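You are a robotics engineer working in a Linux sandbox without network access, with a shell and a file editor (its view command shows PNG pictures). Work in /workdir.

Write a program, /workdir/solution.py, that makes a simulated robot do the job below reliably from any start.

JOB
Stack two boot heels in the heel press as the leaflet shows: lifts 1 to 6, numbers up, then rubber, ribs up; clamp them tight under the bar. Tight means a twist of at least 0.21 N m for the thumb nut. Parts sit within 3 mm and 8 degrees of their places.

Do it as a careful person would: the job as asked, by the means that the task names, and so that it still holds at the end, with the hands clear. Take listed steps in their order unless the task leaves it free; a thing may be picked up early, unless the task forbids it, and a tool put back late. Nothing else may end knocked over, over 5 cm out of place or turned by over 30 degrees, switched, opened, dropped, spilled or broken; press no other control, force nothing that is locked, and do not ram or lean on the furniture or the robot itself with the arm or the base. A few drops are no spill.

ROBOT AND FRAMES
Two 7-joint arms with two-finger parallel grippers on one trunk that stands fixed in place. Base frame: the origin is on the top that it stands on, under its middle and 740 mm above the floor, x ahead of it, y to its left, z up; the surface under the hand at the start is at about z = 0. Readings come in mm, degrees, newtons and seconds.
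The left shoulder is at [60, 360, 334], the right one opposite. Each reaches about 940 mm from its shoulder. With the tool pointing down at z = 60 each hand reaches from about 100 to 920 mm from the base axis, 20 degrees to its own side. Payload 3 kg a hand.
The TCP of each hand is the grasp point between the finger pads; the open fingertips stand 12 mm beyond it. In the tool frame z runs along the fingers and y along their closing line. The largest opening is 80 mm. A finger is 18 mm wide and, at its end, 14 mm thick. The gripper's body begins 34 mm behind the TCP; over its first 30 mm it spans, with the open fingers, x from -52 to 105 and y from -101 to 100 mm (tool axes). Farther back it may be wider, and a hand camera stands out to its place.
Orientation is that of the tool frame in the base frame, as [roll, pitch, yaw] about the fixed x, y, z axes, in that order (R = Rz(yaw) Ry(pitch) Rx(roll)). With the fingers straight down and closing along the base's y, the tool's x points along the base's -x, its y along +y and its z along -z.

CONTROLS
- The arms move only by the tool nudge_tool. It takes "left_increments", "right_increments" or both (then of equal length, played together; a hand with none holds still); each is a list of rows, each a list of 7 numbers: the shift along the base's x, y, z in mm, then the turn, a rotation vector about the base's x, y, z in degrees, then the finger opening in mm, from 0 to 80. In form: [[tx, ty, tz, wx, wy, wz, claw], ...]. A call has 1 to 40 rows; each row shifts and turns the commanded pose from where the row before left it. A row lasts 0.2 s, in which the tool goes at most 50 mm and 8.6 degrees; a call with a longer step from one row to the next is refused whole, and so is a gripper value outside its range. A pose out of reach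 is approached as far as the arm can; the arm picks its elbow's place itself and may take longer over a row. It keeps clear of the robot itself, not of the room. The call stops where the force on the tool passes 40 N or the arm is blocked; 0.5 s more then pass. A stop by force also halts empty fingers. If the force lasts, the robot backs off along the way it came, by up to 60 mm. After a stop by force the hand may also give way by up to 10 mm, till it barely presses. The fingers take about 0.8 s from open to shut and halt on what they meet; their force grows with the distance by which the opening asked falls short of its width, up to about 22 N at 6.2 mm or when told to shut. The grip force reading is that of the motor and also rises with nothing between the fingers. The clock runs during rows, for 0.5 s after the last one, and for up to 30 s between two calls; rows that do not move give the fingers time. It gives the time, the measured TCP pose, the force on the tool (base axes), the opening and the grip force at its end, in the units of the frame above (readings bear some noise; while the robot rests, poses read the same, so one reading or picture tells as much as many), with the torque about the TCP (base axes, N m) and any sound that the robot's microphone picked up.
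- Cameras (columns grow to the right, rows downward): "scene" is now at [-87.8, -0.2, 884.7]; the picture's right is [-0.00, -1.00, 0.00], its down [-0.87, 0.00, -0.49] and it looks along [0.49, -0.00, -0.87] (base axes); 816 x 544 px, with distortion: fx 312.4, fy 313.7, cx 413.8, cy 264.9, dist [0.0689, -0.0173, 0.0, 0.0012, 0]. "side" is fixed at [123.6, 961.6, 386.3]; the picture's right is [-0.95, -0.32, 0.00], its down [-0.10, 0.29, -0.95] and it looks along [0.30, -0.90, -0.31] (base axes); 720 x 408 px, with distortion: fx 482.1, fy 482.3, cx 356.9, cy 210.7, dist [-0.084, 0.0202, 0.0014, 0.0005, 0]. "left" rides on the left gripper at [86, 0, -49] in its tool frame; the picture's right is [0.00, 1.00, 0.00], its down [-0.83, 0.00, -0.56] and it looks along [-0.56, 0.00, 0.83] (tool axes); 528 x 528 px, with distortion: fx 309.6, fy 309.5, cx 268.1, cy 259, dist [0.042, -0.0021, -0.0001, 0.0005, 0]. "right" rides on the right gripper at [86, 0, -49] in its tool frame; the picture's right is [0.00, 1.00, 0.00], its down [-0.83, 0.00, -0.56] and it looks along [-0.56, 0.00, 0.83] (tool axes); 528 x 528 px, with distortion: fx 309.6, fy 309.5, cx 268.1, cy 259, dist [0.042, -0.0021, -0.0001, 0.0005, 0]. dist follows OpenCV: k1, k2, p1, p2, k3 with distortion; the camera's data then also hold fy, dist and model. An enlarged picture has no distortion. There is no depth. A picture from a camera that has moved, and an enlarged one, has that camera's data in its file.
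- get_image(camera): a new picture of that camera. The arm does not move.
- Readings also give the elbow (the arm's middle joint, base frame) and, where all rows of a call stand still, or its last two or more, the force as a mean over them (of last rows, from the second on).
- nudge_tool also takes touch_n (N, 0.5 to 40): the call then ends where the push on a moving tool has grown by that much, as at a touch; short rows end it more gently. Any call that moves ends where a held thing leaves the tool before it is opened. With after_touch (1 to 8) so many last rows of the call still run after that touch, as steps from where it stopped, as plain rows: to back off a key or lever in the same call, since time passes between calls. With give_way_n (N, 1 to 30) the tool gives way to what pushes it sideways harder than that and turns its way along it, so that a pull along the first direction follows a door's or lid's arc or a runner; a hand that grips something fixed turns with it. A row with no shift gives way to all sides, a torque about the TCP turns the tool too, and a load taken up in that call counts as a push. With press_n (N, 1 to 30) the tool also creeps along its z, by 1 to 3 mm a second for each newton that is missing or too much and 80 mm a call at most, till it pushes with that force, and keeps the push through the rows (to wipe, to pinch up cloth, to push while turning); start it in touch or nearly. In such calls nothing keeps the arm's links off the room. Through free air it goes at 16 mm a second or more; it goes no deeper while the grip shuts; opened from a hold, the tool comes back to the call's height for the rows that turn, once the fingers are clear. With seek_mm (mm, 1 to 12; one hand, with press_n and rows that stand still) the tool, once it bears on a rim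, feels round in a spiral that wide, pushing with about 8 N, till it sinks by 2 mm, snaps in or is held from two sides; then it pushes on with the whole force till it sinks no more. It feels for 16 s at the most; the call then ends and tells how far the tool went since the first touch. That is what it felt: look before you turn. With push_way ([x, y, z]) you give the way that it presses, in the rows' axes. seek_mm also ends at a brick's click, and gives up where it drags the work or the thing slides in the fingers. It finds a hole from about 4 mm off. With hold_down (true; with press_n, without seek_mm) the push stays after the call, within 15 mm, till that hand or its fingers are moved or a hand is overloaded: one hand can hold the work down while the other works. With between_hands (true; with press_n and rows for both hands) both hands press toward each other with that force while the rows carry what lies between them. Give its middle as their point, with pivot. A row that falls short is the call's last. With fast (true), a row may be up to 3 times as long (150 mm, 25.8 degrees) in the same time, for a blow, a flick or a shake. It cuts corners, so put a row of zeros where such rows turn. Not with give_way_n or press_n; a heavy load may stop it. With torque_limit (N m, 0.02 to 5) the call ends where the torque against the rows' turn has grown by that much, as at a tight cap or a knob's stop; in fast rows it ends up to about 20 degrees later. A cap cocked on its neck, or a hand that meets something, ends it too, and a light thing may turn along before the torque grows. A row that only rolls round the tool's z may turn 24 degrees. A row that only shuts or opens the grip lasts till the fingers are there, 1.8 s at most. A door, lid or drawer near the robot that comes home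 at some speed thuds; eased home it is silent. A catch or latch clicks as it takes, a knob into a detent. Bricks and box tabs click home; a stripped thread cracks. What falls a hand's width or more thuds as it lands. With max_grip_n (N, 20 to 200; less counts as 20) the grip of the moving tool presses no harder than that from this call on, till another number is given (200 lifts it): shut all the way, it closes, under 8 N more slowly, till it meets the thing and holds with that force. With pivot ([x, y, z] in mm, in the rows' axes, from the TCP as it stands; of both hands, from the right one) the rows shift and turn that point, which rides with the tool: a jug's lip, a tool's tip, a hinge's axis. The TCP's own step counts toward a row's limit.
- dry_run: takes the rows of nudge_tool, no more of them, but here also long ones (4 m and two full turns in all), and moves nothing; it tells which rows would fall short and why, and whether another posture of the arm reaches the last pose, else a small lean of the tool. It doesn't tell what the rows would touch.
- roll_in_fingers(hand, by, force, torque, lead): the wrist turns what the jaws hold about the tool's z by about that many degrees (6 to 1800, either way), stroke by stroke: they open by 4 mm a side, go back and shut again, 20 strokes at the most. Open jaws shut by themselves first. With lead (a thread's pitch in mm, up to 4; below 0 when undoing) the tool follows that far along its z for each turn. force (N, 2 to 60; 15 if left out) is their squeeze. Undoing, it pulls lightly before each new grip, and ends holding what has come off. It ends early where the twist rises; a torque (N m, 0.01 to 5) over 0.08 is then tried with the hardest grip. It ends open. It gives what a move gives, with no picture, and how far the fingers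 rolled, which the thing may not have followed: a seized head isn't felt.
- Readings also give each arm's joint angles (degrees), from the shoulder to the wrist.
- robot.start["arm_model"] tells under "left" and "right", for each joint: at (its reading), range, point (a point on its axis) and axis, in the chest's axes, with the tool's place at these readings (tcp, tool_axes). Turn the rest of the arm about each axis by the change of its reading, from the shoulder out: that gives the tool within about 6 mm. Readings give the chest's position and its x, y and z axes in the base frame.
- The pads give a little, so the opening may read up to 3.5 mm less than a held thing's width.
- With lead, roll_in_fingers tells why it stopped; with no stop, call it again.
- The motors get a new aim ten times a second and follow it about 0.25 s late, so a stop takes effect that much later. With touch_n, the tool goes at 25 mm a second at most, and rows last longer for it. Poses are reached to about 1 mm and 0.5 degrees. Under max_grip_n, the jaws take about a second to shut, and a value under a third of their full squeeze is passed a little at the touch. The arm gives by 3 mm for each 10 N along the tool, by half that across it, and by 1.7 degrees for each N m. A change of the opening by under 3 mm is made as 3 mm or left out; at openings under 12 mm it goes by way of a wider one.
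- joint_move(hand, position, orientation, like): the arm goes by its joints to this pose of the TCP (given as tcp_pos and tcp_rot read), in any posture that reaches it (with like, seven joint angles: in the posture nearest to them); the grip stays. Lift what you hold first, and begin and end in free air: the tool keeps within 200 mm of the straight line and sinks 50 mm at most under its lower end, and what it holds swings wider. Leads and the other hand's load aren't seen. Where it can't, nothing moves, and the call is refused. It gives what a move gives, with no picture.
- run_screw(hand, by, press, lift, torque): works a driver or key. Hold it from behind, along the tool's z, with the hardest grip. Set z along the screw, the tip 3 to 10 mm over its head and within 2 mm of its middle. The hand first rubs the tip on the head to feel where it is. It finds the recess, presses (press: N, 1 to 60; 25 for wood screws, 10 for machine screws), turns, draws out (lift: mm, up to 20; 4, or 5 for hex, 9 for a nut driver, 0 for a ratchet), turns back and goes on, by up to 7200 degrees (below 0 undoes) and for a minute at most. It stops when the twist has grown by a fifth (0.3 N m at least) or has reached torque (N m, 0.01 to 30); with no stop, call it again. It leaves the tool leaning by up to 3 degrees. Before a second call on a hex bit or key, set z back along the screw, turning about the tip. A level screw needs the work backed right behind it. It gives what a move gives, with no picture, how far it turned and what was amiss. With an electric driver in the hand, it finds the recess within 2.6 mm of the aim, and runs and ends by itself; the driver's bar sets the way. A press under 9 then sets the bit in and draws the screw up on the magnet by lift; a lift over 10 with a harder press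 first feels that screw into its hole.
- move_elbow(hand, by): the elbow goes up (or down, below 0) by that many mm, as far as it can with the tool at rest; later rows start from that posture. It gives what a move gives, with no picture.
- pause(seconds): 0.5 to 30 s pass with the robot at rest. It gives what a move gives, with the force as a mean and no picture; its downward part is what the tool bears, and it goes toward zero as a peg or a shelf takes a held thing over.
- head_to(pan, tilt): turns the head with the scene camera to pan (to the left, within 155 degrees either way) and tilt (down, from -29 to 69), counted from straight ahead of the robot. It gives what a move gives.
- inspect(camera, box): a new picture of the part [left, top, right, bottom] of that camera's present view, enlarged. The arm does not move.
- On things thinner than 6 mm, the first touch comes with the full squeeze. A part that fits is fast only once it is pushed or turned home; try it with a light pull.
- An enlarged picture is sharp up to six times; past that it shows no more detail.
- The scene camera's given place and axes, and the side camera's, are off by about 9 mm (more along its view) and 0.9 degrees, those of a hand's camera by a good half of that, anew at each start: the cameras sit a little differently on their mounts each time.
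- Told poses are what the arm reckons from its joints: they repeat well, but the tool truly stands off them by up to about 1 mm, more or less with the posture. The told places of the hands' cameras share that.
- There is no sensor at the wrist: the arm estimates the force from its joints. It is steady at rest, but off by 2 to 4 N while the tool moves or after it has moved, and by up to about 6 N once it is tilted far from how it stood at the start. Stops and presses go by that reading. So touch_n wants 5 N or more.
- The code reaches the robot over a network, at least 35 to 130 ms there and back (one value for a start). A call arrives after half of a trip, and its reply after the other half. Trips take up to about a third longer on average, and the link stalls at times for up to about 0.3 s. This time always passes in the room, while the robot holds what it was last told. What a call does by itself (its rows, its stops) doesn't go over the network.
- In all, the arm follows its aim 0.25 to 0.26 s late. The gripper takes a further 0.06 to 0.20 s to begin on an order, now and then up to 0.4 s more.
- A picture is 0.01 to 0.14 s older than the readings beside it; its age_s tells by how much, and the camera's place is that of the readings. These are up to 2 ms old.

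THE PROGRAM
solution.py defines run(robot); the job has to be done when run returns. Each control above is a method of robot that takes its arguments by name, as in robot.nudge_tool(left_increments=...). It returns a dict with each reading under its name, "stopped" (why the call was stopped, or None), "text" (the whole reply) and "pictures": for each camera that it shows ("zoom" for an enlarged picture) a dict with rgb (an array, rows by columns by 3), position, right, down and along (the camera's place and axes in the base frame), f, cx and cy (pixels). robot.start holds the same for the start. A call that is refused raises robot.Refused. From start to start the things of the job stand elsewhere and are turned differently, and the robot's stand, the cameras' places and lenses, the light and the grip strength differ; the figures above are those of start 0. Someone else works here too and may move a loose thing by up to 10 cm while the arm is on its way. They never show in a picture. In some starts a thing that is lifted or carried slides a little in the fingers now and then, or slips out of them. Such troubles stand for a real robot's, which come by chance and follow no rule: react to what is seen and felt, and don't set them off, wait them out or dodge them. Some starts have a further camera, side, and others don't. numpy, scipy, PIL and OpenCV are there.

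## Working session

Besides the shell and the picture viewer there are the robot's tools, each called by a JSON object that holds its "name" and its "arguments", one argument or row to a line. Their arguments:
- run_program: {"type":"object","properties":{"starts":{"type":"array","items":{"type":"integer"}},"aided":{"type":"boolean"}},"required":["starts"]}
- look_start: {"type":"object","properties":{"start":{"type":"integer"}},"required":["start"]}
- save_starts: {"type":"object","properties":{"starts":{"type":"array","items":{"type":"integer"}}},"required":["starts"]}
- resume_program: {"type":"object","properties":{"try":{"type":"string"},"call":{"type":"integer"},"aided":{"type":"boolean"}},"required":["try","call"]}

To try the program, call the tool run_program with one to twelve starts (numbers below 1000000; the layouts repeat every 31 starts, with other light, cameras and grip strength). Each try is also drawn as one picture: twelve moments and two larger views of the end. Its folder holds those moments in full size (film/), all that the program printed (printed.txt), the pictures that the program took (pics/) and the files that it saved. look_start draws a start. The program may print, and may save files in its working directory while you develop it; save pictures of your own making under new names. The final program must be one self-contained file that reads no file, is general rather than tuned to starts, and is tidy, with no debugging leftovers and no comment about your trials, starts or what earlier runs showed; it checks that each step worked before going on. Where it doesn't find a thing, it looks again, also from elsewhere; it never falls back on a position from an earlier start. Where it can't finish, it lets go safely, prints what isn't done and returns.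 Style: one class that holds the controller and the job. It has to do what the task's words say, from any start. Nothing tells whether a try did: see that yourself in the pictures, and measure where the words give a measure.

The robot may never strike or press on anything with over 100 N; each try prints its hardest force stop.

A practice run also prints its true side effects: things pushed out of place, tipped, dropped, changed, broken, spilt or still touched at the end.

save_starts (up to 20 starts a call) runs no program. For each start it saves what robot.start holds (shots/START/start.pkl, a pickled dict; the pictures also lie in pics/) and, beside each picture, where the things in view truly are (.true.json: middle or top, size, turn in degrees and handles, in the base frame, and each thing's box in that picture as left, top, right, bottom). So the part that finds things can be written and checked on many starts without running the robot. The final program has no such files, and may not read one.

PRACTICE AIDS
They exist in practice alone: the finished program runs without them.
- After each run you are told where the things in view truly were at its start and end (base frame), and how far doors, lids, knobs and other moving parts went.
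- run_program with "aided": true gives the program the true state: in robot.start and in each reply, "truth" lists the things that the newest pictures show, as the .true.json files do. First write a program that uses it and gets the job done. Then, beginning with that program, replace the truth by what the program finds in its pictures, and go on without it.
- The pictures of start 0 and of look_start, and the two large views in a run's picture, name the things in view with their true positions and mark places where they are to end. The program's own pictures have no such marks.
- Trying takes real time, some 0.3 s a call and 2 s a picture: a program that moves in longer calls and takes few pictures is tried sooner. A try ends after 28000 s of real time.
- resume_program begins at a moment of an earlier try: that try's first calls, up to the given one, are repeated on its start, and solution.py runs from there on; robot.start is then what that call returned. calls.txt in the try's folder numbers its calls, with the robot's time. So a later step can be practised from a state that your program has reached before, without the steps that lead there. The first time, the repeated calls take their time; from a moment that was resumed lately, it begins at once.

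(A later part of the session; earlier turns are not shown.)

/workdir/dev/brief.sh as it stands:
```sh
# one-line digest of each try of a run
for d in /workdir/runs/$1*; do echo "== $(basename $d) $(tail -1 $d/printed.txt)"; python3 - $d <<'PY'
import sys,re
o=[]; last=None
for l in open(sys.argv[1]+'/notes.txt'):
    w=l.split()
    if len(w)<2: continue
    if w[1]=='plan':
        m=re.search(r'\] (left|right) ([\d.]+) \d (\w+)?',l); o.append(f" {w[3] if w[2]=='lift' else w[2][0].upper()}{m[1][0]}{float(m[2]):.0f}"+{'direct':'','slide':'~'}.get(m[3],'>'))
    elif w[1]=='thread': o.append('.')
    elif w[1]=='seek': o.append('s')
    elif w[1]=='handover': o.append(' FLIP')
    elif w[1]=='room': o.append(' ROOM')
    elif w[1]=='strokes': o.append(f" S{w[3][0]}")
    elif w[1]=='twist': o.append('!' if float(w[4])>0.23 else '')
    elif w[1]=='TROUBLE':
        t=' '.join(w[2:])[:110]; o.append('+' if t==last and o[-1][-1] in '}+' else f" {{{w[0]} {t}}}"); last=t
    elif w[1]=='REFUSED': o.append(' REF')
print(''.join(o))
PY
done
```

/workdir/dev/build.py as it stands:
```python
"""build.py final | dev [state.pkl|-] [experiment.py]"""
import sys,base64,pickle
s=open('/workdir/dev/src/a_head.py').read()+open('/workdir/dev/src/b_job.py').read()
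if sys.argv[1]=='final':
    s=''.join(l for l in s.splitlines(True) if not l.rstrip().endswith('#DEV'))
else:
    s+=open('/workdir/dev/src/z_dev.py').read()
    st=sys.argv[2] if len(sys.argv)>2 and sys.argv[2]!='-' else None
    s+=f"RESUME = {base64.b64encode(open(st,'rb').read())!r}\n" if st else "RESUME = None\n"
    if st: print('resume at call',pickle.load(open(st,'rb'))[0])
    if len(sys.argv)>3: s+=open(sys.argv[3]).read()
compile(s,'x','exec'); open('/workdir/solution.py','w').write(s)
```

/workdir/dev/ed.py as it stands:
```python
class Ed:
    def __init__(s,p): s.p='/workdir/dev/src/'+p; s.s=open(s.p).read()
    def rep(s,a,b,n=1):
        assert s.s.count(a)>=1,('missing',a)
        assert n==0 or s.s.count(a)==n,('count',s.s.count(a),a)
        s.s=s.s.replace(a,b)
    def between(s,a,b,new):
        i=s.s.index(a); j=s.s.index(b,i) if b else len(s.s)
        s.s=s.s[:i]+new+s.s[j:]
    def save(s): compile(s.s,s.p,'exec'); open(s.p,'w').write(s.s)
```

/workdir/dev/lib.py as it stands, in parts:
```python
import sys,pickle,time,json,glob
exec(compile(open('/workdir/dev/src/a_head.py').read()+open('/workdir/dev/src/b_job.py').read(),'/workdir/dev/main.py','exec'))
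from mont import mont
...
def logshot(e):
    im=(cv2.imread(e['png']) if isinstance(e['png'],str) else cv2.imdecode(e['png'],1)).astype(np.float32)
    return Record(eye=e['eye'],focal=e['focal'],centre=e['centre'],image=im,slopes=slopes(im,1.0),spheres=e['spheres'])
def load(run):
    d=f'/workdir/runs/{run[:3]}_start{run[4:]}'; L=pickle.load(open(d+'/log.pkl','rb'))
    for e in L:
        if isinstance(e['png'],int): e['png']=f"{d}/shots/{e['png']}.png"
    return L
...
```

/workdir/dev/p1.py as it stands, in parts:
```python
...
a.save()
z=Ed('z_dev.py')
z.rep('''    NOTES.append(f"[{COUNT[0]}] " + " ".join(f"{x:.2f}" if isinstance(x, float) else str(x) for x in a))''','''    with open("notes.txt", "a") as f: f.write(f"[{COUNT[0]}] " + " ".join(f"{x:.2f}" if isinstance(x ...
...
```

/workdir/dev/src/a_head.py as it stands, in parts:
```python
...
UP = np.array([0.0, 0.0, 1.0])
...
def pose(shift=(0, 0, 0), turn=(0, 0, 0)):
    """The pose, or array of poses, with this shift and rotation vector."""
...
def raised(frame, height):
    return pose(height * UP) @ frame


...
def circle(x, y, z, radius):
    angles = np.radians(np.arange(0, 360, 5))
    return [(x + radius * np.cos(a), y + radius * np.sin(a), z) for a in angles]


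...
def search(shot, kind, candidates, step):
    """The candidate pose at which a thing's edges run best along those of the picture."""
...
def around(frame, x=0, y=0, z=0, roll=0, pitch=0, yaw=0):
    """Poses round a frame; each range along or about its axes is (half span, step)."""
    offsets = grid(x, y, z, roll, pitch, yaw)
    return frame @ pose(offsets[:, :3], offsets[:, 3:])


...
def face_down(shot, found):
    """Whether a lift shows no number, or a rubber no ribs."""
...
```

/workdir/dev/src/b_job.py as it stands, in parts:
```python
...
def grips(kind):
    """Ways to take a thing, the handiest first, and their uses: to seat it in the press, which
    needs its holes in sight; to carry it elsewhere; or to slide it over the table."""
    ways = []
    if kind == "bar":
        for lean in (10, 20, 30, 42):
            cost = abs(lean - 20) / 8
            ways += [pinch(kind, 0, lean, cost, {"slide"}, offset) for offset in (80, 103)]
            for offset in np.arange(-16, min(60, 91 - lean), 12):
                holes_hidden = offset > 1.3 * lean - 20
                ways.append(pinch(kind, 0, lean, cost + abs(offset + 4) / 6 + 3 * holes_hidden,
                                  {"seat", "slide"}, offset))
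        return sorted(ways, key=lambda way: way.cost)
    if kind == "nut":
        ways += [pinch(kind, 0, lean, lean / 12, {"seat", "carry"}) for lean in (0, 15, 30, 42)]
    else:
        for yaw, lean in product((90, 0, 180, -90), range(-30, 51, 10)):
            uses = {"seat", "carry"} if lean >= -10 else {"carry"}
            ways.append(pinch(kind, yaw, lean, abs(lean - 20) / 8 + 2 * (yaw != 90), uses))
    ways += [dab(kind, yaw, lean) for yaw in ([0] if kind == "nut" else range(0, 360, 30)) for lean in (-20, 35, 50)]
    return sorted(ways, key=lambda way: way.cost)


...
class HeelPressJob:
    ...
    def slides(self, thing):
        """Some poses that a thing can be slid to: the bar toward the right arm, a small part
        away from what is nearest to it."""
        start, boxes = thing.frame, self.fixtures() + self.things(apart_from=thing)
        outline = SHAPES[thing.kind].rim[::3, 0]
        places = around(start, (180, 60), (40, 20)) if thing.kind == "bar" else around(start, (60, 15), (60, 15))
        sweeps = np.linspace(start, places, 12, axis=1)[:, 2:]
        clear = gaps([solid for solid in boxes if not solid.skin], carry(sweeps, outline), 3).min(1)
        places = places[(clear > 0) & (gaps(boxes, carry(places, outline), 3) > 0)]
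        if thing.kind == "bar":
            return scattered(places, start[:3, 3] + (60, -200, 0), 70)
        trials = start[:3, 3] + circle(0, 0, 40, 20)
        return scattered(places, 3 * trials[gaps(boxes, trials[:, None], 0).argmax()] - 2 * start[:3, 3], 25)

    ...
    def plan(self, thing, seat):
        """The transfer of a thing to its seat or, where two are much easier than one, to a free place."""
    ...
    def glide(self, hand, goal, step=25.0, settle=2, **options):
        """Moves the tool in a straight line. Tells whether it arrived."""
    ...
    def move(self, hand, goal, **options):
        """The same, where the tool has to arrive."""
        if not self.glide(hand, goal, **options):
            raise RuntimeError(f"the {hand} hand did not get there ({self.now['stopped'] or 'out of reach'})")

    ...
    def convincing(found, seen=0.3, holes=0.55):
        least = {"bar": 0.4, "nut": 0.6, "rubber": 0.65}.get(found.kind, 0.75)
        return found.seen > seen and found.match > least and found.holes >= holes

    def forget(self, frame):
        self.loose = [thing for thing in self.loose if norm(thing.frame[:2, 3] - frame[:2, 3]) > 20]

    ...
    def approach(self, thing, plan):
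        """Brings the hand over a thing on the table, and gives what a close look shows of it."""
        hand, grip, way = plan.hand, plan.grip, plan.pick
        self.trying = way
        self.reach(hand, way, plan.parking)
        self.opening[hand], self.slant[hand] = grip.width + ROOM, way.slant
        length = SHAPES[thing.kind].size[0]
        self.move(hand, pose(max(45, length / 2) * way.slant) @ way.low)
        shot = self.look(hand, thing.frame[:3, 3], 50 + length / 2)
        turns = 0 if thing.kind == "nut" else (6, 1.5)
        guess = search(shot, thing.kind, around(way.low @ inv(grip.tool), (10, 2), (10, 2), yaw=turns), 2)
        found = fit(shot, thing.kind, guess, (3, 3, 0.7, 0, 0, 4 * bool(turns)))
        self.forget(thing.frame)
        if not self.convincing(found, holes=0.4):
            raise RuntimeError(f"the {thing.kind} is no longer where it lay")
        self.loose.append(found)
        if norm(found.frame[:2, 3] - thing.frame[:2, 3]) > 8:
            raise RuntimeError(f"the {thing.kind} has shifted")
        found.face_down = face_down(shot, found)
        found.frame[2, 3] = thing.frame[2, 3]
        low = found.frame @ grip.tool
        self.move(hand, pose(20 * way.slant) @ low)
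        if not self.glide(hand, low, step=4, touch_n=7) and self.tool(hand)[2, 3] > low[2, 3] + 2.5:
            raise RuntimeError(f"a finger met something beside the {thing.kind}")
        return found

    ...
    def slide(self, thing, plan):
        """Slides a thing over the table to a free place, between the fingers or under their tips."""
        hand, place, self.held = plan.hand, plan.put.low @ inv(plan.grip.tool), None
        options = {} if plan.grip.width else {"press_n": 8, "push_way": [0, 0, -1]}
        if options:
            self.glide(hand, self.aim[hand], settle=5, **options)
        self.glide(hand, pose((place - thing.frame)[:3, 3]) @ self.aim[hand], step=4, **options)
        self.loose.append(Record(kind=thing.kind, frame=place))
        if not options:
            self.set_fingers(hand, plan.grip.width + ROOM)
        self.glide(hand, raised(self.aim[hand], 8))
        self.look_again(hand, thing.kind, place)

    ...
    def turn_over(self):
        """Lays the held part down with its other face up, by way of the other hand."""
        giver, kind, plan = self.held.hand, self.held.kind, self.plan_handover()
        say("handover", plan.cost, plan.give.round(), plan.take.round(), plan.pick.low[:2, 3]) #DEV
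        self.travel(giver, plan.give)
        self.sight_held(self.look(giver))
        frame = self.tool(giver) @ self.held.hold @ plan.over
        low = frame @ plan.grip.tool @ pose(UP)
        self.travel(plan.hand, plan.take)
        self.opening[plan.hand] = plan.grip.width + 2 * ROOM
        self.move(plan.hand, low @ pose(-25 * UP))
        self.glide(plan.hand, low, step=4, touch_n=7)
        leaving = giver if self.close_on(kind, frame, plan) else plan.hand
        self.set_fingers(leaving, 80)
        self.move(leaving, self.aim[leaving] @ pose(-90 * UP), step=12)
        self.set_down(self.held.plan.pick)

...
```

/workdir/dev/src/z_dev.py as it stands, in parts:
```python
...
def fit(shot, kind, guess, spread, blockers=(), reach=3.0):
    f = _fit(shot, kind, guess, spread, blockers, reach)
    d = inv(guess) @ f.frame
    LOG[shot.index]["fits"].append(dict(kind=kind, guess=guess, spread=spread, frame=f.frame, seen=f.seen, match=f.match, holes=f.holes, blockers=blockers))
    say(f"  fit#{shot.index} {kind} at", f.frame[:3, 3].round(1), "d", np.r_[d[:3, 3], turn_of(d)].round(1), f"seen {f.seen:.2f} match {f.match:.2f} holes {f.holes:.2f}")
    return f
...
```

```bash
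cd /workdir/dev; cat > t.py <<'E'
from ed import Ed
e=Ed('b_job.py')
e.rep("for lean in (-20, 35, 50)]","for lean in (-20, 30, 42)]")
e.rep('''        found = fit(shot, thing.kind, guess, (3, 3, 0.7, 0, 0, 4 * bool(turns)))
        self.forget(thing.frame)
''','''        found = fit(shot, thing.kind, guess, (3, 3, 0.7, 0, 0, 4 * bool(turns)))
        found.frame[2, 3] = 0
        if not self.convincing(found, holes=0.4):
            propped = around(raised(guess, 6), (6, 2), (6, 2), (4, 4), (16, 4), (16, 4))
            found = fit(shot, thing.kind, search(shot, thing.kind, propped, 2), (2, 2, 2, 4, 4, 3))
        self.forget(thing.frame)
''')
e.rep('''        found.frame[2, 3] = thing.frame[2, 3]
''','')
e.rep('''        self.loose.append(Record(kind=thing.kind, frame=place))
''','''        self.loose.append(Record(kind=thing.kind, frame=place))
        self.shunned.append(plan.pick)
''')
e.rep('''        trials = start[:3, 3] + circle(0, 0, 40, 20)
''','''        outward = abs(places[:, 1, 3] - self.press[1, 3])
        places = places[outward < max(300, abs(start - self.press)[1, 3] + 10)]
        trials = start[:3, 3] + circle(0, 0, 40, 20)
''')
e.rep("self.move(leaving, self.aim[leaving] @ pose(-90 * UP), step=12)","self.glide(leaving, self.aim[leaving] @ pose(-90 * UP), step=12)")
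e.save()
e=Ed('z_dev.py'); e.rep("guess=guess, spread","guess=guess.copy(), spread"); e.rep("frame=f.frame, seen","frame=f.frame.copy(), seen"); e.save()
E
python3 t.py; cat > t.py <<'E'
from lib import *
L=load('035_44')
for i in (37,47,57,75,85,95,105,123,133,143):
    s=logshot(L[i]); guess=L[i]['fits'][0]['guess']; t=time.time()
    propped = around(raised(guess, 6), (6, 2), (6, 2), (4, 4), (16, 4), (16, 4))
    f = fit(s, 'lift 1', search(s, 'lift 1', propped, 2), (2, 2, 2, 4, 4, 3))
    print(i,f.frame[:3,3],f.frame[:3,2],round(f.match,2),round(f.holes,2),face_down(s,f),round(time.time()-t,1))
E
python3 t.py; grep -n "no longer" /workdir/runs/034_*/notes.txt | head -20 | cut -c1-110
```

```text
37 [249.62 400.25   3.72] [-0.07  0.09  0.99] 1.0 0.96 False 0.2
47 [251.2  400.49   3.83] [-0.12  0.03  0.99] 0.97 0.85 False 0.2
57 [249.53 400.03   3.67] [-0.07  0.09  0.99] 1.0 0.96 False 0.2
75 [250.82 400.25   4.34] [-0.02  0.11  0.99] 0.97 0.96 False 0.2
85 [250.7  400.7    3.83] [-0.1   0.06  0.99] 1.0 0.92 False 0.2
95 [249.62 400.21   3.74] [-0.07  0.09  0.99] 1.0 0.96 False 0.2
105 [251.44 399.22   3.38] [-0.1   0.05  0.99] 0.97 1.0 False 0.2
123 [250.76 400.39   3.95] [-0.1   0.02  0.99] 0.98 0.88 False 0.2
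133 [250.83 400.44   3.56] [-0.1   0.06  0.99] 0.99 0.92 False 0.2
143 [249.59 399.88   3.27] [-0.1   0.05  0.99] 0.95 1.0 False 0.2
/workdir/runs/034_start10/notes.txt:275:[153] TROUBLE the lift 3 is no longer where it lay
/workdir/runs/034_start17/notes.txt:249:[90] TROUBLE the lift 1 is no longer where it lay
/workdir/runs/034_start17/notes.txt:980:[539] TROUBLE the bar is no longer where it lay
/workdir/runs/034_start19/notes.txt:632:[414] TROUBLE the bar is no longer where it lay
/workdir/runs/034_start43/notes.txt:619:[340] TROUBLE the lift 6 is no longer where it lay
/workdir/runs/034_start45/notes.txt:315:[178] TROUBLE the lift 4 is no longer where it lay
/workdir/runs/034_start5/notes.txt:161:[67] TROUBLE the lift 1 is no longer where it lay
```

```bash
cd /workdir/dev; python3 - <<'E'
from ed import Ed
e=Ed('b_job.py'); e.rep("found.frame[2, 3] = 0\n","found.frame[2, 3] = thing.frame[2, 3]\n"); e.save()
E
cat pt.sh; cat plan_test.py; time bash pt.sh "[5,11,12,13,14,15,10,30]"
```

```text
export OMP_NUM_THREADS=1 OPENBLAS_NUM_THREADS=1
(python3 plan_test.py "list($1)[::2]" > /tmp/a.txt &  python3 plan_test.py "list($1)[1::2]" > /tmp/b.txt; wait); cat /tmp/a.txt /tmp/b.txt | sort -n
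from why import *
class Sim(HeelPressJob):
    """kinematics only"""
    def put(s,hand,j):
        T=tool_at(hand,np.array(j)); s.now[hand+'_joint angles']=list(j); s.now[hand+'_tcp_pos']=T[:3,3]; s.now[hand+'_tcp_rot']=Rotation.from_matrix(T[:3,:3]).as_euler('xyz',degrees=True)
    def call(s,c,**k):
        s.put(k['hand'],k['like']); s.legs+=1; return dict(stopped=None)
    def rise(s,*a): pass
    def route(s,*a,**k):
        s.routes+=1
        r=super().route(*a,**k)
        if len(r): return r
        else:
            s.fails+=1
            import copy,os; os.makedirs('/tmp/rf',exist_ok=True); pickle.dump((copy.deepcopy({k:v for k,v in s.__dict__.items() if k!='robot'}),a),open(f'/tmp/rf/{n}_{a[0]}_{int(a[1][0])}_{int(s.joints(a[0])[0])}.pkl','wb'))
            if len(sys.argv)>2: e=np.array([s.joints(a[0]),a[1]]); print('   ',a[0],e.round().tolist(),s.clearance(a[0],e).round(),tool_at(a[0],e)[:,:3,3].round().tolist(),s.joints(OTHER[a[0]])[0].round())
            return r
for n in eval(sys.argv[1]):
    job=setup(n); job.__class__=Sim; job.legs=job.fails=job.routes=0; t=time.time(); o=[]; job.home=job.press
    P,Lf,lo=job.press,job.leaflet,job.loose; job.press=job.leaflet=None; job.loose=[]
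    for h in HANDS:
        T=job.tool(h); T[0,3]=min(T[0,3],440); T[2,3]=max(390,T[2,3]); j=solve_joints(h,T); job.put(h,j[norm(j-job.joints(h),axis=1).argmin()])
    try:
        for h in HANDS: job.park(h)
    except RuntimeError: o.append('PARKFAIL')
    job.press,job.leaflet=P,Lf
    for hand in HANDS:
        views=[]; target=P[:3,3]+14*UP
        for yaw in range(-120, 121, 20):
            choices = (job.viewpoint(hand, target, 240, yaw, lean) for lean in (10, 25, 45))
            views += islice((view for view in choices if view and view.costs.min() < 4), 1)
        o.append(f'v{len(views)}')
        try:
            for i in (0,len(views)//2,-1): job.reach(hand,views[i],views[i].costs.argmin())
            job.park(hand)
        except RuntimeError: o.append('CALFAIL')
    job.loose=lo
    for seat in job.seats:
        th=[x for x in job.loose if x.kind==seat.kind]
        if not th: o.append('--'); job.placed.append(seat); continue
        th=max(th,key=lambda x:seat.side*(inv(job.press)@x.frame)[0,3]); txt=''
        try:
            while seat.kind=='bar' and job.cramped(th,seat) and norm((job.press-job.home)[:2,3])<22:
                base=np.array([60,355.]); st=max((job.press@s.frame for s in job.seats[-2:]),key=lambda s:norm(s[:2,3]-base)); a=st[:2,3]-base; a=inv(job.press)[:2,:2]@(18*a/norm(a))
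                sd=np.sign((inv(job.press)@st)[0,3]); job.press=job.press@pose((a[0],a[1]*.38,0),(0,0,sd*np.degrees(a[1]/160))); txt+='~'
            for k in range(3):
                p=job.plan(th,seat); txt+=f"{p.hand[0]}{p.cost:.0f}"+('' if p.grip.width else '*')
                if seat.kind=='bar': txt+=f"@{p.grip.tool[0,3]:.0f}"
                try:
                    job.reach(p.hand,p.pick,p.parking); job.opening[p.hand]=p.grip.width
                    job.held=Record(kind=th.kind,hand=p.hand,hold=inv(p.grip.tool)); p.use=='slide' or job.travel(p.hand,p.put.joints[p.parking])
                except RuntimeError: txt+='ROUTE'
                job.held=None
                if p.use=='seat': break
                txt+='>'; th.frame=p.put.low@inv(p.grip.tool)
        except RuntimeError: txt+=f'NO:{seat.kind[-1] if seat.kind[0]=="l" else seat.kind}({th.frame[0,3]:.0f},{th.frame[1,3]:.0f})'
        o.append(txt); job.loose=[x for x in job.loose if x is not th]; job.placed.append(seat)
    for seat in job.seats[-2:]:
        try: p=job.plan_strokes(seat); o.append(f"S{p.way.hand[0]}{p.sweep}/{p.cost:.0f}"); job.reach(p.way.hand,p.way,p.parking)
        except RuntimeError: o.append('S-NO')
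    print(n,job.home[:2,3].astype(int),' '.join(o),f'| {job.fails}/{job.routes} {time.time()-t:.0f}s',flush=True)
5 [226 108] v10 v13 r2 r11*>r2 r2 r2 l2 l2 l2 r8>r2 r1>l2 l3 l2 r4 l2 l2 r1@-4 r2 r0 Sr120/5 Sr120/2 | 0/57 28s
10 [244 401] v9 v4 l2>r2 l9 r6 l5 r2 l1>l4 r2 l9*>l5 l1>r2 l5 l1>r2 l3>l4 r2 l2>l4 r3@103>l11@-4 r14 l6 Sr80/6 Sl100/8 | 0/83 96s
11 [198  68] v13 v13 r4 r22*>r2 l14 r4 l4 l4 r2 r11*>r3 r2 r2 r2 r2>r2 l2 l3>r2 r0@80>r1@-4 r3 r0 Sr120/4 Sr120/2 | 0/59 39s
12 [261  97] v13 v13 r4 r13*>l5 r5 l3 l3 l4 l2 r9*>r7 r2 r2 r2 r2 l2 r2 l19@103>r2@-4 r0 r0 Sr120/2 Sr120/2 | 0/59 32s
13 [246 100] v13 v13 r4 r10*>r2 r2 r2 l2 l2 l2 r3 r2 r2 r2 r2 l2 r2 l1@103>r1@-4 r0 r0 Sr120/2 Sr120/2 | 0/54 23s
14 [220  89] v12 v13 r5 l7 r3 l3 r7 r5 r2 l21*>r6 r2 r2 r2 r1>r2 r2 r8*>r3 r1@-4 r1 r0 Sr120/3 Sr120/2 | 0/56 27s
15 [223 104] v10 v13 r4 r9*>l7 l4 r2 r2 l3 l2 r2 r2 r3 r1>r2 r2 r2 r1 r1@-4 r2 r0 Sr100/4 Sr120/2 | 0/55 24s
30 [238 411] v9 v4 r2 l9 r2 l5 r11>r2 l5 r2 l4>l4 l7 l5 l7 l0>l4 r2 l1>l4 r2@103>l10@-4 l6 l4 Sr80/7 Sl120/7 | 0/71 72s
real	3m4.261s
user	5m34.947s
sys	0m0.859s
```

```bash
cd /workdir/dev; rm -rf src_bak1; cp -r src src_bak3; python3 build.py dev
```

```text
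(no output)
```

{"name": "run_program", "arguments": {
  "starts": [41,42,46,55,66,75,61,34]
}}

```text
start 41: the program ran to its end; ended at 647 s after 304 calls; force stops 0; side effects: none; picture: runs/037_start41/film.png
truly, at the start (base frame, mm): heel press middle [244.0, 401.0, 44.0], turned -101.0 degrees; heel lift middle [169.0, 694.0, 4.0], turned -125.0 degrees; heel lift middle [471.0, 150.0, 4.0], turned -86.0 degrees; heel lift middle [208.0, 233.0, 4.0], turned -95.0 degrees; heel lift middle [330.0, 601.0, 4.0], turned -93.0 degrees; heel lift middle [210.0, 152.0, 4.0], turned -112.0 degrees; heel lift middle [457.0, 665.0, 4.0], turned -105.0 degrees; heel lift middle [322.0, 198.0, 4.0], turned -88.0 degrees; heel lift middle [192.0, 574.0, 4.0], turned -89.0 degrees; heel lift middle [458.0, 313.0, 4.0], turned -93.0 degrees; heel lift middle [279.0, 708.0, 4.0], turned -49.0 degrees; heel lift middle [482.0, 556.0, 4.0], turned -72.0 degrees; heel lift middle [466.0, 238.0, 4.0], turned -74.0 degrees; rubber top piece middle [482.0, 486.0, 3.0], turned -83.0 degrees; rubber top piece middle [343.0, 103.0, 3.0], turned -70.0 degrees; clamp bar middle [362.0, 382.0, 6.0], turned -94.0 degrees
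truly, at the end (base frame, mm): heel press middle [244.0, 401.0, 44.0], turned -101.0 degrees; heel lift middle [169.0, 694.0, 4.0], turned -125.0 degrees; heel lift middle [471.0, 150.0, 4.0], turned -86.0 degrees; heel lift middle [208.0, 233.0, 4.0], turned -95.0 degrees; heel lift middle [330.0, 601.0, 4.0], turned -93.0 degrees; heel lift middle [210.0, 152.0, 4.0], turned -112.0 degrees; heel lift middle [457.0, 665.0, 4.0], turned -105.0 degrees; heel lift middle [322.0, 198.0, 4.0], turned -88.0 degrees; heel lift middle [192.0, 574.0, 4.0], turned -89.0 degrees; heel lift middle [458.0, 313.0, 4.0], turned -93.0 degrees; heel lift middle [279.0, 708.0, 4.0], turned -49.0 degrees; heel lift middle [482.0, 556.0, 4.0], turned -72.0 degrees; heel lift middle [466.0, 238.0, 4.0], turned -74.0 degrees; rubber top piece middle [482.0, 486.0, 3.0], turned -83.0 degrees; rubber top piece middle [343.0, 103.0, 3.0], turned -70.0 degrees; clamp bar middle [362.0, 382.0, 6.0], turned -94.0 degrees
Trying again: the lift 1 is no longer where it lay.
Trying again: the lift 1 is no longer where it lay.
Trying again: the lift 1 is no longer where it lay.
Trying again: the lift 1 has shifted.
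Trying again: the lift 1 has shifted.
Trying again: the lift 1 has shifted.
Trying again: the lift 1 is no longer where it lay.
Trying again: the lift 1 has shifted.
Trying again: the lift 1 is no longer where it lay.
Trying again: the lift 1 is no longer where it lay.
Trying again: the lift 1 is no longer where it lay.
Trying again: the lift 1 is no longer where it lay.
Trying again: the lift 1 has shifted.
Trying again: the lift 1 is no longer where it lay.
Giving up: the lift 1 is no longer where it lay. Not done: lift 1, lift 1, lift 2, lift 2, lift 3, lift 3, lift 4, lift 4, lift 5, lift 5, lift 6, lift 6, rubber, rubber, bar, nut, nut, tightening.
placed 0
calls 304 pictures 141 real 672 cpu 237 MB 208

start 42: the program ran to its end; ended at 1621 s after 971 calls; force stops 0; side effects: none; picture: runs/037_start42/film.png
truly, at the start (base frame, mm): heel press middle [198.0, 68.0, 44.0], turned -89.0 degrees; heel lift middle [70.0, 209.0, 4.0], turned -96.0 degrees; heel lift middle [407.0, -250.0, 4.0], turned -100.0 degrees; heel lift middle [91.0, -99.0, 4.0], turned -58.0 degrees; heel lift middle [296.0, 230.0, 4.0], turned -89.0 degrees; heel lift middle [191.0, -269.0, 4.0], turned -66.0 degrees; heel lift middle [412.0, 313.0, 4.0], turned -77.0 degrees; heel lift middle [252.0, -131.0, 4.0], turned -83.0 degrees; heel lift middle [155.0, 246.0, 4.0], turned -108.0 degrees; heel lift middle [385.0, -11.0, 4.0], turned -80.0 degrees; heel lift middle [259.0, 358.0, 4.0], turned -116.0 degrees; heel lift middle [413.0, 229.0, 4.0], turned -113.0 degrees; heel lift middle [353.0, -152.0, 4.0], turned -111.0 degrees; rubber top piece middle [434.0, 142.0, 3.0], turned -80.0 degrees; rubber top piece middle [281.0, -232.0, 3.0], turned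 -99.0 degrees; clamp bar middle [308.0, 67.0, 6.0], turned -94.0 degrees
truly, at the end (base frame, mm): heel press middle [195.0, 67.0, 44.0], turned -89.0 degrees; heel lift middle [200.0, 109.0, 17.0], turned -90.0 degrees; heel lift middle [201.0, 25.0, 17.0], turned -89.0 degrees; heel lift middle [200.0, 25.0, 24.0], turned -89.0 degrees; heel lift middle [199.0, 108.0, 24.0], turned -90.0 degrees; heel lift middle [198.0, 25.0, 31.0], turned -89.0 degrees; heel lift middle [197.0, 109.0, 31.0], turned -90.0 degrees; heel lift middle [197.0, 25.0, 38.0], turned -89.0 degrees; heel lift middle [195.0, 108.0, 38.0], turned -90.0 degrees; heel lift middle [195.0, 26.0, 45.0], turned -89.0 degrees; heel lift middle [194.0, 109.0, 45.0], turned -90.0 degrees; heel lift middle [192.0, 109.0, 52.0], turned -90.0 degrees; heel lift middle [193.0, 26.0, 52.0], turned -89.0 degrees; rubber top piece middle [191.0, 109.0, 58.0], turned -90.0 degrees; rubber top piece middle [192.0, 25.0, 58.0], turned -89.0 degrees; clamp bar middle [190.0, 67.0, 67.0], turned -89.0 degrees
Trying again: the nut slipped out of the fingers.
Trying again: the nut is not to be seen.
Both heels are stacked and clamped.
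placed 17
calls 971 pictures 198 real 1791 cpu 115 MB 211

start 46: the program ran to its end; ended at 1575 s after 1092 calls; force stops 0; side effects: none; picture: runs/037_start46/film.png
truly, at the start (base frame, mm): heel press middle [223.0, 104.0, 44.0], turned -97.0 degrees; heel lift middle [170.0, 295.0, 4.0], turned -88.0 degrees; heel lift middle [361.0, -249.0, 4.0], turned -109.0 degrees; heel lift middle [166.0, -100.0, 4.0], turned -65.0 degrees; heel lift middle [353.0, 271.0, 4.0], turned -99.0 degrees; heel lift middle [251.0, -205.0, 4.0], turned -64.0 degrees; heel lift middle [422.0, 418.0, 4.0], turned -88.0 degrees; heel lift middle [272.0, -86.0, 4.0], turned -72.0 degrees; heel lift middle [249.0, 285.0, 4.0], turned -94.0 degrees; heel lift middle [428.0, -13.0, 4.0], turned -85.0 degrees; heel lift middle [303.0, 410.0, 4.0], turned -87.0 degrees; heel lift middle [464.0, 292.0, 4.0], turned -108.0 degrees; heel lift middle [485.0, -90.0, 4.0], turned -79.0 degrees; rubber top piece middle [446.0, 213.0, 3.0], turned -93.0 degrees; rubber top piece middle [359.0, -71.0, 3.0], turned -90.0 degrees; clamp bar middle [352.0, 102.0, 6.0], turned -89.0 degrees
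truly, at the end (base frame, mm): heel press middle [223.0, 104.0, 44.0], turned -97.0 degrees; heel lift middle [234.0, 145.0, 18.0], turned -97.0 degrees; heel lift middle [223.0, 61.0, 17.0], turned -97.0 degrees; heel lift middle [221.0, 62.0, 24.0], turned -97.0 degrees; heel lift middle [233.0, 146.0, 25.0], turned -97.0 degrees; heel lift middle [220.0, 62.0, 31.0], turned -97.0 degrees; heel lift middle [231.0, 145.0, 32.0], turned -97.0 degrees; heel lift middle [218.0, 62.0, 38.0], turned -97.0 degrees; heel lift middle [229.0, 146.0, 39.0], turned -97.0 degrees; heel lift middle [217.0, 63.0, 45.0], turned -97.0 degrees; heel lift middle [228.0, 146.0, 46.0], turned -97.0 degrees; heel lift middle [227.0, 146.0, 53.0], turned -97.0 degrees; heel lift middle [215.0, 63.0, 52.0], turned -97.0 degrees; rubber top piece middle [530.0, 202.0, 14.0], turned -97.0 degrees; rubber top piece middle [213.0, 63.0, 59.0], turned -97.0 degrees; clamp bar middle [352.0, 102.0, 6.0], turned -89.0 degrees
Trying again: the rubber slipped out of the fingers.
Trying again: the rubber is not to be seen.
Trying again: the rubber is not to be seen.
Trying again: the rubber is not to be seen.
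Trying again: the rubber is not to be seen.
Trying again: the rubber is not to be seen.
Trying again: the rubber is not to be seen.
Trying again: the rubber is not to be seen.
Trying again: the rubber is not to be seen.
Trying again: the rubber is not to be seen.
Trying again: the rubber is not to be seen.
Trying again: the rubber is not to be seen.
Trying again: the rubber is not to be seen.
Trying again: the rubber is not to be seen.
Giving up: the rubber is not to be seen. Not done: rubber, bar, nut, nut, tightening.
placed 13
calls 1092 pictures 375 real 1111 cpu 143 MB 207

start 55: the program ran to its end; ended at 1876 s after 1230 calls; force stops 0; side effects: none; picture: runs/037_start55/film.png
truly, at the start (base frame, mm): heel press middle [219.0, 299.0, 44.0], turned -87.0 degrees; heel lift middle [131.0, 489.0, 4.0], turned -89.0 degrees; heel lift middle [429.0, 0.0, 4.0], turned -109.0 degrees; heel lift middle [220.0, 118.0, 4.0], turned -99.0 degrees; heel lift middle [337.0, 488.0, 4.0], turned -109.0 degrees; heel lift middle [236.0, -15.0, 4.0], turned -95.0 degrees; heel lift middle [496.0, 557.0, 4.0], turned -123.0 degrees; heel lift middle [348.0, 131.0, 4.0], turned -105.0 degrees; heel lift middle [234.0, 493.0, 4.0], turned -84.0 degrees; heel lift middle [477.0, 225.0, 4.0], turned -93.0 degrees; heel lift middle [363.0, 609.0, 4.0], turned -77.0 degrees; heel lift middle [466.0, 461.0, 4.0], turned -119.0 degrees; heel lift middle [476.0, 103.0, 4.0], turned -95.0 degrees; rubber top piece middle [463.0, 372.0, 3.0], turned -73.0 degrees; rubber top piece middle [307.0, 11.0, 3.0], turned -91.0 degrees; clamp bar middle [375.0, 315.0, 6.0], turned -86.0 degrees
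truly, at the end (base frame, mm): heel press middle [217.0, 295.0, 44.0], turned -88.0 degrees; heel lift middle [220.0, 338.0, 17.0], turned -88.0 degrees; heel lift middle [223.0, 254.0, 17.0], turned -88.0 degrees; heel lift middle [221.0, 254.0, 24.0], turned -88.0 degrees; heel lift middle [219.0, 338.0, 24.0], turned -88.0 degrees; heel lift middle [220.0, 254.0, 31.0], turned -88.0 degrees; heel lift middle [218.0, 337.0, 31.0], turned -89.0 degrees; heel lift middle [218.0, 254.0, 38.0], turned -88.0 degrees; heel lift middle [216.0, 338.0, 38.0], turned -88.0 degrees; heel lift middle [217.0, 254.0, 45.0], turned -88.0 degrees; heel lift middle [214.0, 338.0, 45.0], turned -88.0 degrees; heel lift middle [213.0, 338.0, 52.0], turned -88.0 degrees; heel lift middle [216.0, 254.0, 52.0], turned -88.0 degrees; rubber top piece middle [212.0, 337.0, 58.0], turned -88.0 degrees; rubber top piece middle [215.0, 253.0, 58.0], turned -88.0 degrees; clamp bar middle [212.0, 296.0, 67.0], turned -88.0 degrees
Both heels are stacked and clamped.
placed 17
calls 1230 pictures 178 real 2207 cpu 124 MB 211

start 66: the program ran to its end; ended at 1411 s after 824 calls; force stops 0; side effects: none; picture: runs/037_start66/film.png
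truly, at the start (base frame, mm): heel press middle [253.0, 90.0, 44.0], turned -96.0 degrees; heel lift middle [198.0, 412.0, 4.0], turned -110.0 degrees; heel lift middle [495.0, -191.0, 4.0], turned -86.0 degrees; heel lift middle [257.0, -83.0, 4.0], turned -94.0 degrees; heel lift middle [349.0, 275.0, 4.0], turned -100.0 degrees; heel lift middle [170.0, -195.0, 4.0], turned -86.0 degrees; heel lift middle [502.0, 368.0, 4.0], turned -70.0 degrees; heel lift middle [354.0, -82.0, 4.0], turned -72.0 degrees; heel lift middle [215.0, 281.0, 4.0], turned -107.0 degrees; heel lift middle [482.0, 36.0, 4.0], turned -88.0 degrees; heel lift middle [355.0, 404.0, 4.0], turned -83.0 degrees; heel lift middle [446.0, 281.0, 4.0], turned -67.0 degrees; heel lift middle [445.0, -54.0, 4.0], turned -103.0 degrees; rubber top piece middle [462.0, 193.0, 3.0], turned -95.0 degrees; rubber top piece middle [243.0, -184.0, 3.0], turned -66.0 degrees; clamp bar middle [368.0, 110.0, 6.0], turned -88.0 degrees
truly, at the end (base frame, mm): heel press middle [250.0, 91.0, 44.0], turned -95.0 degrees; heel lift middle [259.0, 132.0, 17.0], turned -95.0 degrees; heel lift middle [251.0, 49.0, 17.0], turned -95.0 degrees; heel lift middle [250.0, 49.0, 24.0], turned -95.0 degrees; heel lift middle [257.0, 132.0, 24.0], turned -95.0 degrees; heel lift middle [248.0, 49.0, 31.0], turned -95.0 degrees; heel lift middle [255.0, 133.0, 31.0], turned -95.0 degrees; heel lift middle [247.0, 49.0, 38.0], turned -94.0 degrees; heel lift middle [254.0, 132.0, 38.0], turned -95.0 degrees; heel lift middle [245.0, 49.0, 45.0], turned -94.0 degrees; heel lift middle [252.0, 133.0, 45.0], turned -95.0 degrees; heel lift middle [251.0, 132.0, 52.0], turned -95.0 degrees; heel lift middle [244.0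, 49.0, 52.0], turned -95.0 degrees; rubber top piece middle [249.0, 133.0, 58.0], turned -95.0 degrees; rubber top piece middle [242.0, 49.0, 58.0], turned -96.0 degrees; clamp bar middle [245.0, 92.0, 67.0], turned -95.0 degrees
Trying again: the fingers did not close on the lift 2.
Trying again: the lift 4 slipped out of the fingers.
Trying again: the left arm was stopped: stopped (left hand): the held thing left the tool; the commanded pose is now the measured one.
Trying again: the lift 5 slipped out of the fingers.
Trying again: the rubber does not sit as it should in the fingers.
Both heels are stacked and clamped.
placed 17
calls 824 pictures 181 real 1456 cpu 103 MB 211

start 75: the program ran to its end; ended at 1673 s after 971 calls; force stops 0; side effects: none; picture: runs/037_start75/film.png
truly, at the start (base frame, mm): heel press middle [246.0, 100.0, 44.0], turned -97.0 degrees; heel lift middle [182.0, 394.0, 4.0], turned -115.0 degrees; heel lift middle [448.0, -214.0, 4.0], turned -121.0 degrees; heel lift middle [143.0, -77.0, 4.0], turned -69.0 degrees; heel lift middle [348.0, 276.0, 4.0], turned -86.0 degrees; heel lift middle [243.0, -163.0, 4.0], turned -93.0 degrees; heel lift middle [461.0, 410.0, 4.0], turned -106.0 degrees; heel lift middle [320.0, -86.0, 4.0], turned -76.0 degrees; heel lift middle [138.0, 179.0, 4.0], turned -101.0 degrees; heel lift middle [466.0, 11.0, 4.0], turned -112.0 degrees; heel lift middle [306.0, 389.0, 4.0], turned -112.0 degrees; heel lift middle [452.0, 266.0, 4.0], turned -103.0 degrees; heel lift middle [395.0, -85.0, 4.0], turned -89.0 degrees; rubber top piece middle [427.0, 169.0, 3.0], turned -95.0 degrees; rubber top piece middle [319.0, -208.0, 3.0], turned -129.0 degrees; clamp bar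 middle [346.0, 84.0, 6.0], turned -93.0 degrees
truly, at the end (base frame, mm): heel press middle [244.0, 100.0, 44.0], turned -97.0 degrees; heel lift middle [255.0, 141.0, 17.0], turned -97.0 degrees; heel lift middle [244.0, 58.0, 17.0], turned -97.0 degrees; heel lift middle [242.0, 58.0, 24.0], turned -97.0 degrees; heel lift middle [253.0, 141.0, 24.0], turned -97.0 degrees; heel lift middle [241.0, 59.0, 31.0], turned -97.0 degrees; heel lift middle [252.0, 142.0, 31.0], turned -97.0 degrees; heel lift middle [240.0, 58.0, 38.0], turned -97.0 degrees; heel lift middle [250.0, 141.0, 38.0], turned -98.0 degrees; heel lift middle [238.0, 58.0, 45.0], turned -97.0 degrees; heel lift middle [249.0, 142.0, 45.0], turned -97.0 degrees; heel lift middle [248.0, 142.0, 52.0], turned -97.0 degrees; heel lift middle [237.0, 59.0, 52.0], turned -98.0 degrees; rubber top piece middle [246.0, 142.0, 58.0], turned -97.0 degrees; rubber top piece middle [235.0, 59.0, 58.0], turned -97.0 degrees; clamp bar middle [239.0, 101.0, 67.0], turned -97.0 degrees
Trying again: a finger met something beside the lift 1.
Trying again: the lift 3 slipped out of the fingers.
Both heels are stacked and clamped.
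placed 17
calls 971 pictures 181 real 1937 cpu 118 MB 211

start 61: the program ran to its end; ended at 1849 s after 997 calls; force stops 0; side effects: none; picture: runs/037_start61/film.png
truly, at the start (base frame, mm): heel press middle [238.0, 411.0, 44.0], turned -100.0 degrees; heel lift middle [151.0, 692.0, 4.0], turned -121.0 degrees; heel lift middle [431.0, 137.0, 4.0], turned -95.0 degrees; heel lift middle [252.0, 220.0, 4.0], turned -90.0 degrees; heel lift middle [330.0, 598.0, 4.0], turned -101.0 degrees; heel lift middle [124.0, 215.0, 4.0], turned -88.0 degrees; heel lift middle [424.0, 701.0, 4.0], turned -117.0 degrees; heel lift middle [330.0, 208.0, 4.0], turned -94.0 degrees; heel lift middle [159.0, 588.0, 4.0], turned -67.0 degrees; heel lift middle [416.0, 321.0, 4.0], turned -107.0 degrees; heel lift middle [333.0, 719.0, 4.0], turned -97.0 degrees; heel lift middle [441.0, 603.0, 4.0], turned -90.0 degrees; heel lift middle [416.0, 227.0, 4.0], turned -75.0 degrees; rubber top piece middle [474.0, 517.0, 3.0], turned -119.0 degrees; rubber top piece middle [312.0, 79.0, 3.0], turned -86.0 degrees; clamp bar middle [342.0, 398.0, 6.0], turned -92.0 degrees
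truly, at the end (base frame, mm): heel press middle [235.0, 412.0, 44.0], turned -99.0 degrees; heel lift middle [247.0, 453.0, 17.0], turned -99.0 degrees; heel lift middle [234.0, 370.0, 17.0], turned -99.0 degrees; heel lift middle [232.0, 370.0, 24.0], turned -99.0 degrees; heel lift middle [245.0, 453.0, 24.0], turned -99.0 degrees; heel lift middle [231.0, 371.0, 31.0], turned -99.0 degrees; heel lift middle [243.0, 453.0, 31.0], turned -99.0 degrees; heel lift middle [228.0, 371.0, 38.0], turned -99.0 degrees; heel lift middle [242.0, 454.0, 38.0], turned -99.0 degrees; heel lift middle [228.0, 372.0, 45.0], turned -99.0 degrees; heel lift middle [241.0, 454.0, 45.0], turned -99.0 degrees; heel lift middle [239.0, 454.0, 52.0], turned -99.0 degrees; heel lift middle [226.0, 371.0, 52.0], turned -99.0 degrees; rubber top piece middle [237.0, 454.0, 58.0], turned -99.0 degrees; rubber top piece middle [225.0, 372.0, 58.0], turned -97.0 degrees; clamp bar middle [230.0, 413.0, 67.0], turned 81.0 degrees
Trying again: the lift 1 is no longer where it lay.
Trying again: the left hand did not get there (out of reach).
Trying again: the right hand did not get there (out of reach).
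Both heels are stacked and clamped.
placed 17
calls 997 pictures 183 real 1968 cpu 196 MB 211

start 34: the program ran to its end; ended at 1837 s after 1096 calls; force stops 0; side effects: none; picture: runs/037_start34/film.png
truly, at the start (base frame, mm): heel press middle [230.0, 288.0, 44.0], turned -89.0 degrees; heel lift middle [156.0, 509.0, 4.0], turned -94.0 degrees; heel lift middle [499.0, 48.0, 4.0], turned -85.0 degrees; heel lift middle [249.0, 114.0, 4.0], turned -88.0 degrees; heel lift middle [340.0, 485.0, 4.0], turned -108.0 degrees; heel lift middle [135.0, 41.0, 4.0], turned -104.0 degrees; heel lift middle [440.0, 566.0, 4.0], turned -102.0 degrees; heel lift middle [326.0, 127.0, 4.0], turned -100.0 degrees; heel lift middle [257.0, 509.0, 4.0], turned -82.0 degrees; heel lift middle [465.0, 188.0, 4.0], turned -95.0 degrees; heel lift middle [339.0, 570.0, 4.0], turned -73.0 degrees; heel lift middle [462.0, 470.0, 4.0], turned -86.0 degrees; heel lift middle [423.0, 105.0, 4.0], turned -94.0 degrees; rubber top piece middle [439.0, 358.0, 3.0], turned -101.0 degrees; rubber top piece middle [367.0, 24.0, 3.0], turned -55.0 degrees; clamp bar middle [327.0, 299.0, 6.0], turned -84.0 degrees
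truly, at the end (base frame, mm): heel press middle [228.0, 284.0, 44.0], turned -91.0 degrees; heel lift middle [234.0, 326.0, 17.0], turned -91.0 degrees; heel lift middle [233.0, 242.0, 17.0], turned -91.0 degrees; heel lift middle [231.0, 242.0, 24.0], turned -90.0 degrees; heel lift middle [232.0, 326.0, 24.0], turned -90.0 degrees; heel lift middle [229.0, 242.0, 31.0], turned -90.0 degrees; heel lift middle [230.0, 326.0, 31.0], turned -90.0 degrees; heel lift middle [228.0, 242.0, 38.0], turned -90.0 degrees; heel lift middle [229.0, 327.0, 38.0], turned -90.0 degrees; heel lift middle [227.0, 242.0, 45.0], turned -90.0 degrees; heel lift middle [227.0, 327.0, 45.0], turned -90.0 degrees; heel lift middle [226.0, 326.0, 52.0], turned -90.0 degrees; heel lift middle [225.0, 242.0, 52.0], turned -90.0 degrees; rubber top piece middle [225.0, 327.0, 58.0], turned -90.0 degrees; rubber top piece middle [224.0, 242.0, 58.0], turned -91.0 degrees; clamp bar middle [223.0, 284.0, 67.0], turned 89.0 degrees
Trying again: the lift 1 is no longer where it lay.
Trying again: the right hand did not get there (out of reach).
Trying again: the press is out of sight.
Trying again: the nut slipped out of the fingers.
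Both heels are stacked and clamped.
placed 17
calls 1096 pictures 211 real 1988 cpu 120 MB 211
```

```bash
cd /workdir/dev; bash brief.sh 037 | cut -c1-900; cd ../runs; for f in $(grep -l "held thing left" 037*/notes.txt); do echo $f; grep -v "fit#" $f | grep -B2 -E "held thing left|slipped out" | grep -v TROUBLE | sed 's/  */ /g; s/q \[[^]]*\]//' | cut -c1-100; done
```

```text
== 037_start34 calls 1096 pictures 211 real 1988 cpu 120 MB 211
 1r6 {[57] the lift 1 is no longer where it lay} 1r5. 1l10. 2r2. 2l5. 3r3. 3l1> 3r2. 4r2. 4l5. 5l2> 5r2. 5l6... 6r2. 6l1> 6r3. Rr1. {[388] the right hand did not get there (out of reach)} Rr3.s. Rl1> Rr2. Bl1~ Br4. Nr0 {[520] the press is out of sight} Nr0 {[551] the nut slipped out of the fingers} Nr0.s. Nr3 REF. Sr Sr Sr Sr Sr!! Sr!! Sr!! Sr!!
== 037_start41 calls 304 pictures 141 real 672 cpu 237 MB 208
 1r2> {[64] the lift 1 is no longer where it lay} 1l2> {[86] the lift 1 is no longer where it lay} 1l2> {[105] the lift 1 is no longer where it lay} 1r2> {[125] the lift 1 has shifted} 1r4> {[143] the lift 1 has shifted} 1r4> {[160] the lift 1 has shifted} 1r6> {[178] the lift 1 is no longer where it lay} 1r6> {[195] the lift 1 has shifted} 1r7> {[213] the lift 1 is no longer where it lay} 1l7> {[230] the lift 1 is no longer where it lay} 1l7> {[249] the lift 1 is no longer where it lay} 1r7> {[269] the lift 1 is no longer where it lay} 1r7> {[286] the lift 1 has shifted} 1l6> {[302] the lift 1 is no longer where it lay}
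== 037_start42 calls 971 pictures 198 real 1791 cpu 115 MB 211
 1r4. 1r22~ 1r5. 2l14. 2r4. 3l4. 3l4. 4r2. 4r12~ 4r3. 5r2. 5r2. 6r2. 6r2. Rl2. Rl1> Rr2.s. Br0~ Br1. Nr1 {[397] the nut slipped out of the fingers} Nl1. {[501] the nut is not to be seen} Nr0. Sr Sr Sr Sr!! Sr Sr!! Sr!! Sr!! Sr!! Sr!!
== 037_start46 calls 1092 pictures 375 real 1111 cpu 143 MB 207
 1r4. 1r9~ 1l7. 2l4. 2r2. 3l2. 3l2. 4l2. 4r2. 5r2. 5r3. 6r1> 6r2. 6r2. Rr2. Rr1 {[323] the rubber slipped out of the fingers} {[383] the rubber is not to be seen}++++++++++++
== 037_start55 calls 1230 pictures 178 real 2207 cpu 124 MB 211
 1r3. 1l10~ 1l6. 2r2. 2l2> 2r4. 3r2. 3l2> 3r4. 4r2. 4l6. 5l1> 5r2. 5l1> 5r4. 6r1> 6r2. 6l1> 6r3. Rr2. Rl1> Rr5. Br10 REF. Nr0.s. Nr3 REF REF. Sr Sr Sr Sr! Sr!! Sr!! Sr!! Sr!!
== 037_start61 calls 997 pictures 183 real 1968 cpu 196 MB 211
 1r6 {[59] the lift 1 is no longer where it lay} 1r2> 1r2. 1l9. 2r2. 2l5. 3r11> 3r2. 3l3> 3l4. 4r2. 4l9. 5l0> 5r2. 5l5. 6l0> 6r2. 6l1> 6l6. Rr2. Rl2> Rl6. Br2~ Bl10 {[484] the left hand did not get there (out of reach)} Bl14. Nr5. Nl4. Sr Sl Sr Sl!! Sr! {[917] the right hand did not get there (out of reach)} Sr!! Sl!! Sr!! Sl!!
== 037_start66 calls 824 pictures 181 real 1456 cpu 103 MB 211
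 1r4. 1r4. 2r2. 2r2 {[110] the fingers did not close on the lift 2} 2l1. 3l2. 3l3. 4l2. 4r6> 4r2 {[220] the lift 4 slipped out of the fingers} 4l3. 5l2> 5l2. 5l2 {[291] the left arm was stopped: stopped (left hand): the held thing left the tool; the commanded pose is now the mea} {[292] the lift 5 slipped out of the fingers} 5l4. 6l2. 6r4. Rl2 {[375] the rubber does not sit as it should in the fingers} Rr3. Rr2. Br0~ Br0. Nr0. Nr0. Sr Sr Sr Sr Sr!! Sr!! Sr!! Sr!!
== 037_start75 calls 971 pictures 181 real 1937 cpu 118 MB 211
 1r4 {[57] a finger met something beside the lift 1} 1r4. 1r9~ 1r2. 2r2. 2r2. 3l2. 3l4 {[183] the lift 3 slipped out of the fingers} 3l4. 4l2. 4r3. 5r2. 5r2. 6r2. 6r2. Rl2. Rr2. Bl1~ Br1. Nr0.s. Nr0. Sr Sr Sr Sr Sr Sr!! Sr! Sr! Sr!! Sr! Sr! Sr
037_start34/notes.txt
[549] nudge r t965 [421. 281.2 13.2]  F [-0.5 0. 0. ] w 28.60 
[550] nudge r t968 [421.6 281. 134.6]  F [ 0.7 -0.4 -1.1] w 28.60 
[551] joint r t971 [318.8 253. 135.6]  [ -8. 13. 2. -22. -2. 9. -111.] F [-0.1 -0.6 -0.5] w 0.00 sto
037_start42/notes.txt
[395] nudge r t674 [439.3 55.3 15.4]  F [1.6 0.8 0.2] w 35.70 
[396] nudge r t675 [439.3 55.3 15.4]  F [ 1.4 0.5 -0.2] w 29.00 
[397] nudge r t677 [425.5 42.7 83.8]  F [ 0.4 0.6 -0.2] w 0.00 stopped in row 6 (right hand): the he
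037_start46/notes.txt
[321] nudge r t542 [447.6 211.8 16.1]  F [-0.3 -1.6 1.2] w 49.10 
[322] nudge r t544 [447.6 211.9 16.3]  F [ 0. -1.6 1.3] w 39.10 
[323] nudge r t546 [490.3 209. 135.6]  F [ 0.6 -0.3 0.2] w 9.30 stopped in row 11 (right hand): the 
037_start66/notes.txt
[218] nudge r t380 [ 359.1 -170.4 16.4]  F [1.2 0.6 0.2] w 48.40 
[219] nudge r t382 [ 428.1 -171. 135.6]  F [ 1.9 -0.1 -1.4] w 48.40 
[220] joint r t384 [ 414.7 -102.8 133.8]  [-28. -7. -3. 9. -15. 8. -24.] F [ 2.4 -2.1 -2.2] w 2.90 s
--
[289] nudge l t491 [355.8 403.4 16.9]  F [-0.9 1.3 0.7] w 45.90 
[290] nudge l t494 [423.9 411.1 135.9]  F [-0.7 -0.1 -0.7] w 45.90 
[291] joint l t495 [415.4 350.5 134.9]  [-46. 9. 5. -13. -17. 6. -16.] F [ 0.4 0.9 -1.1] w 35.80 sto
[292] joint l t496 [423. 413. 133.2]  [ 2. -0. -2. 0. 0. -0. -0.] F [-0.6 0.1 -0.6] w 0.00 
037_start75/notes.txt
[181] nudge l t334 [459.5 409.6 15.9]  F [-1. 1. 0.6] w 59.40 
[182] nudge l t336 [459.5 409.6 15.9]  F [-1. 1. 0.7] w 51.30 
[183] nudge l t338 [485.8 402.2 91.4]  F [-1.4 0.3 -1.4] w 16.50 stopped in row 6 (left hand): the h
```

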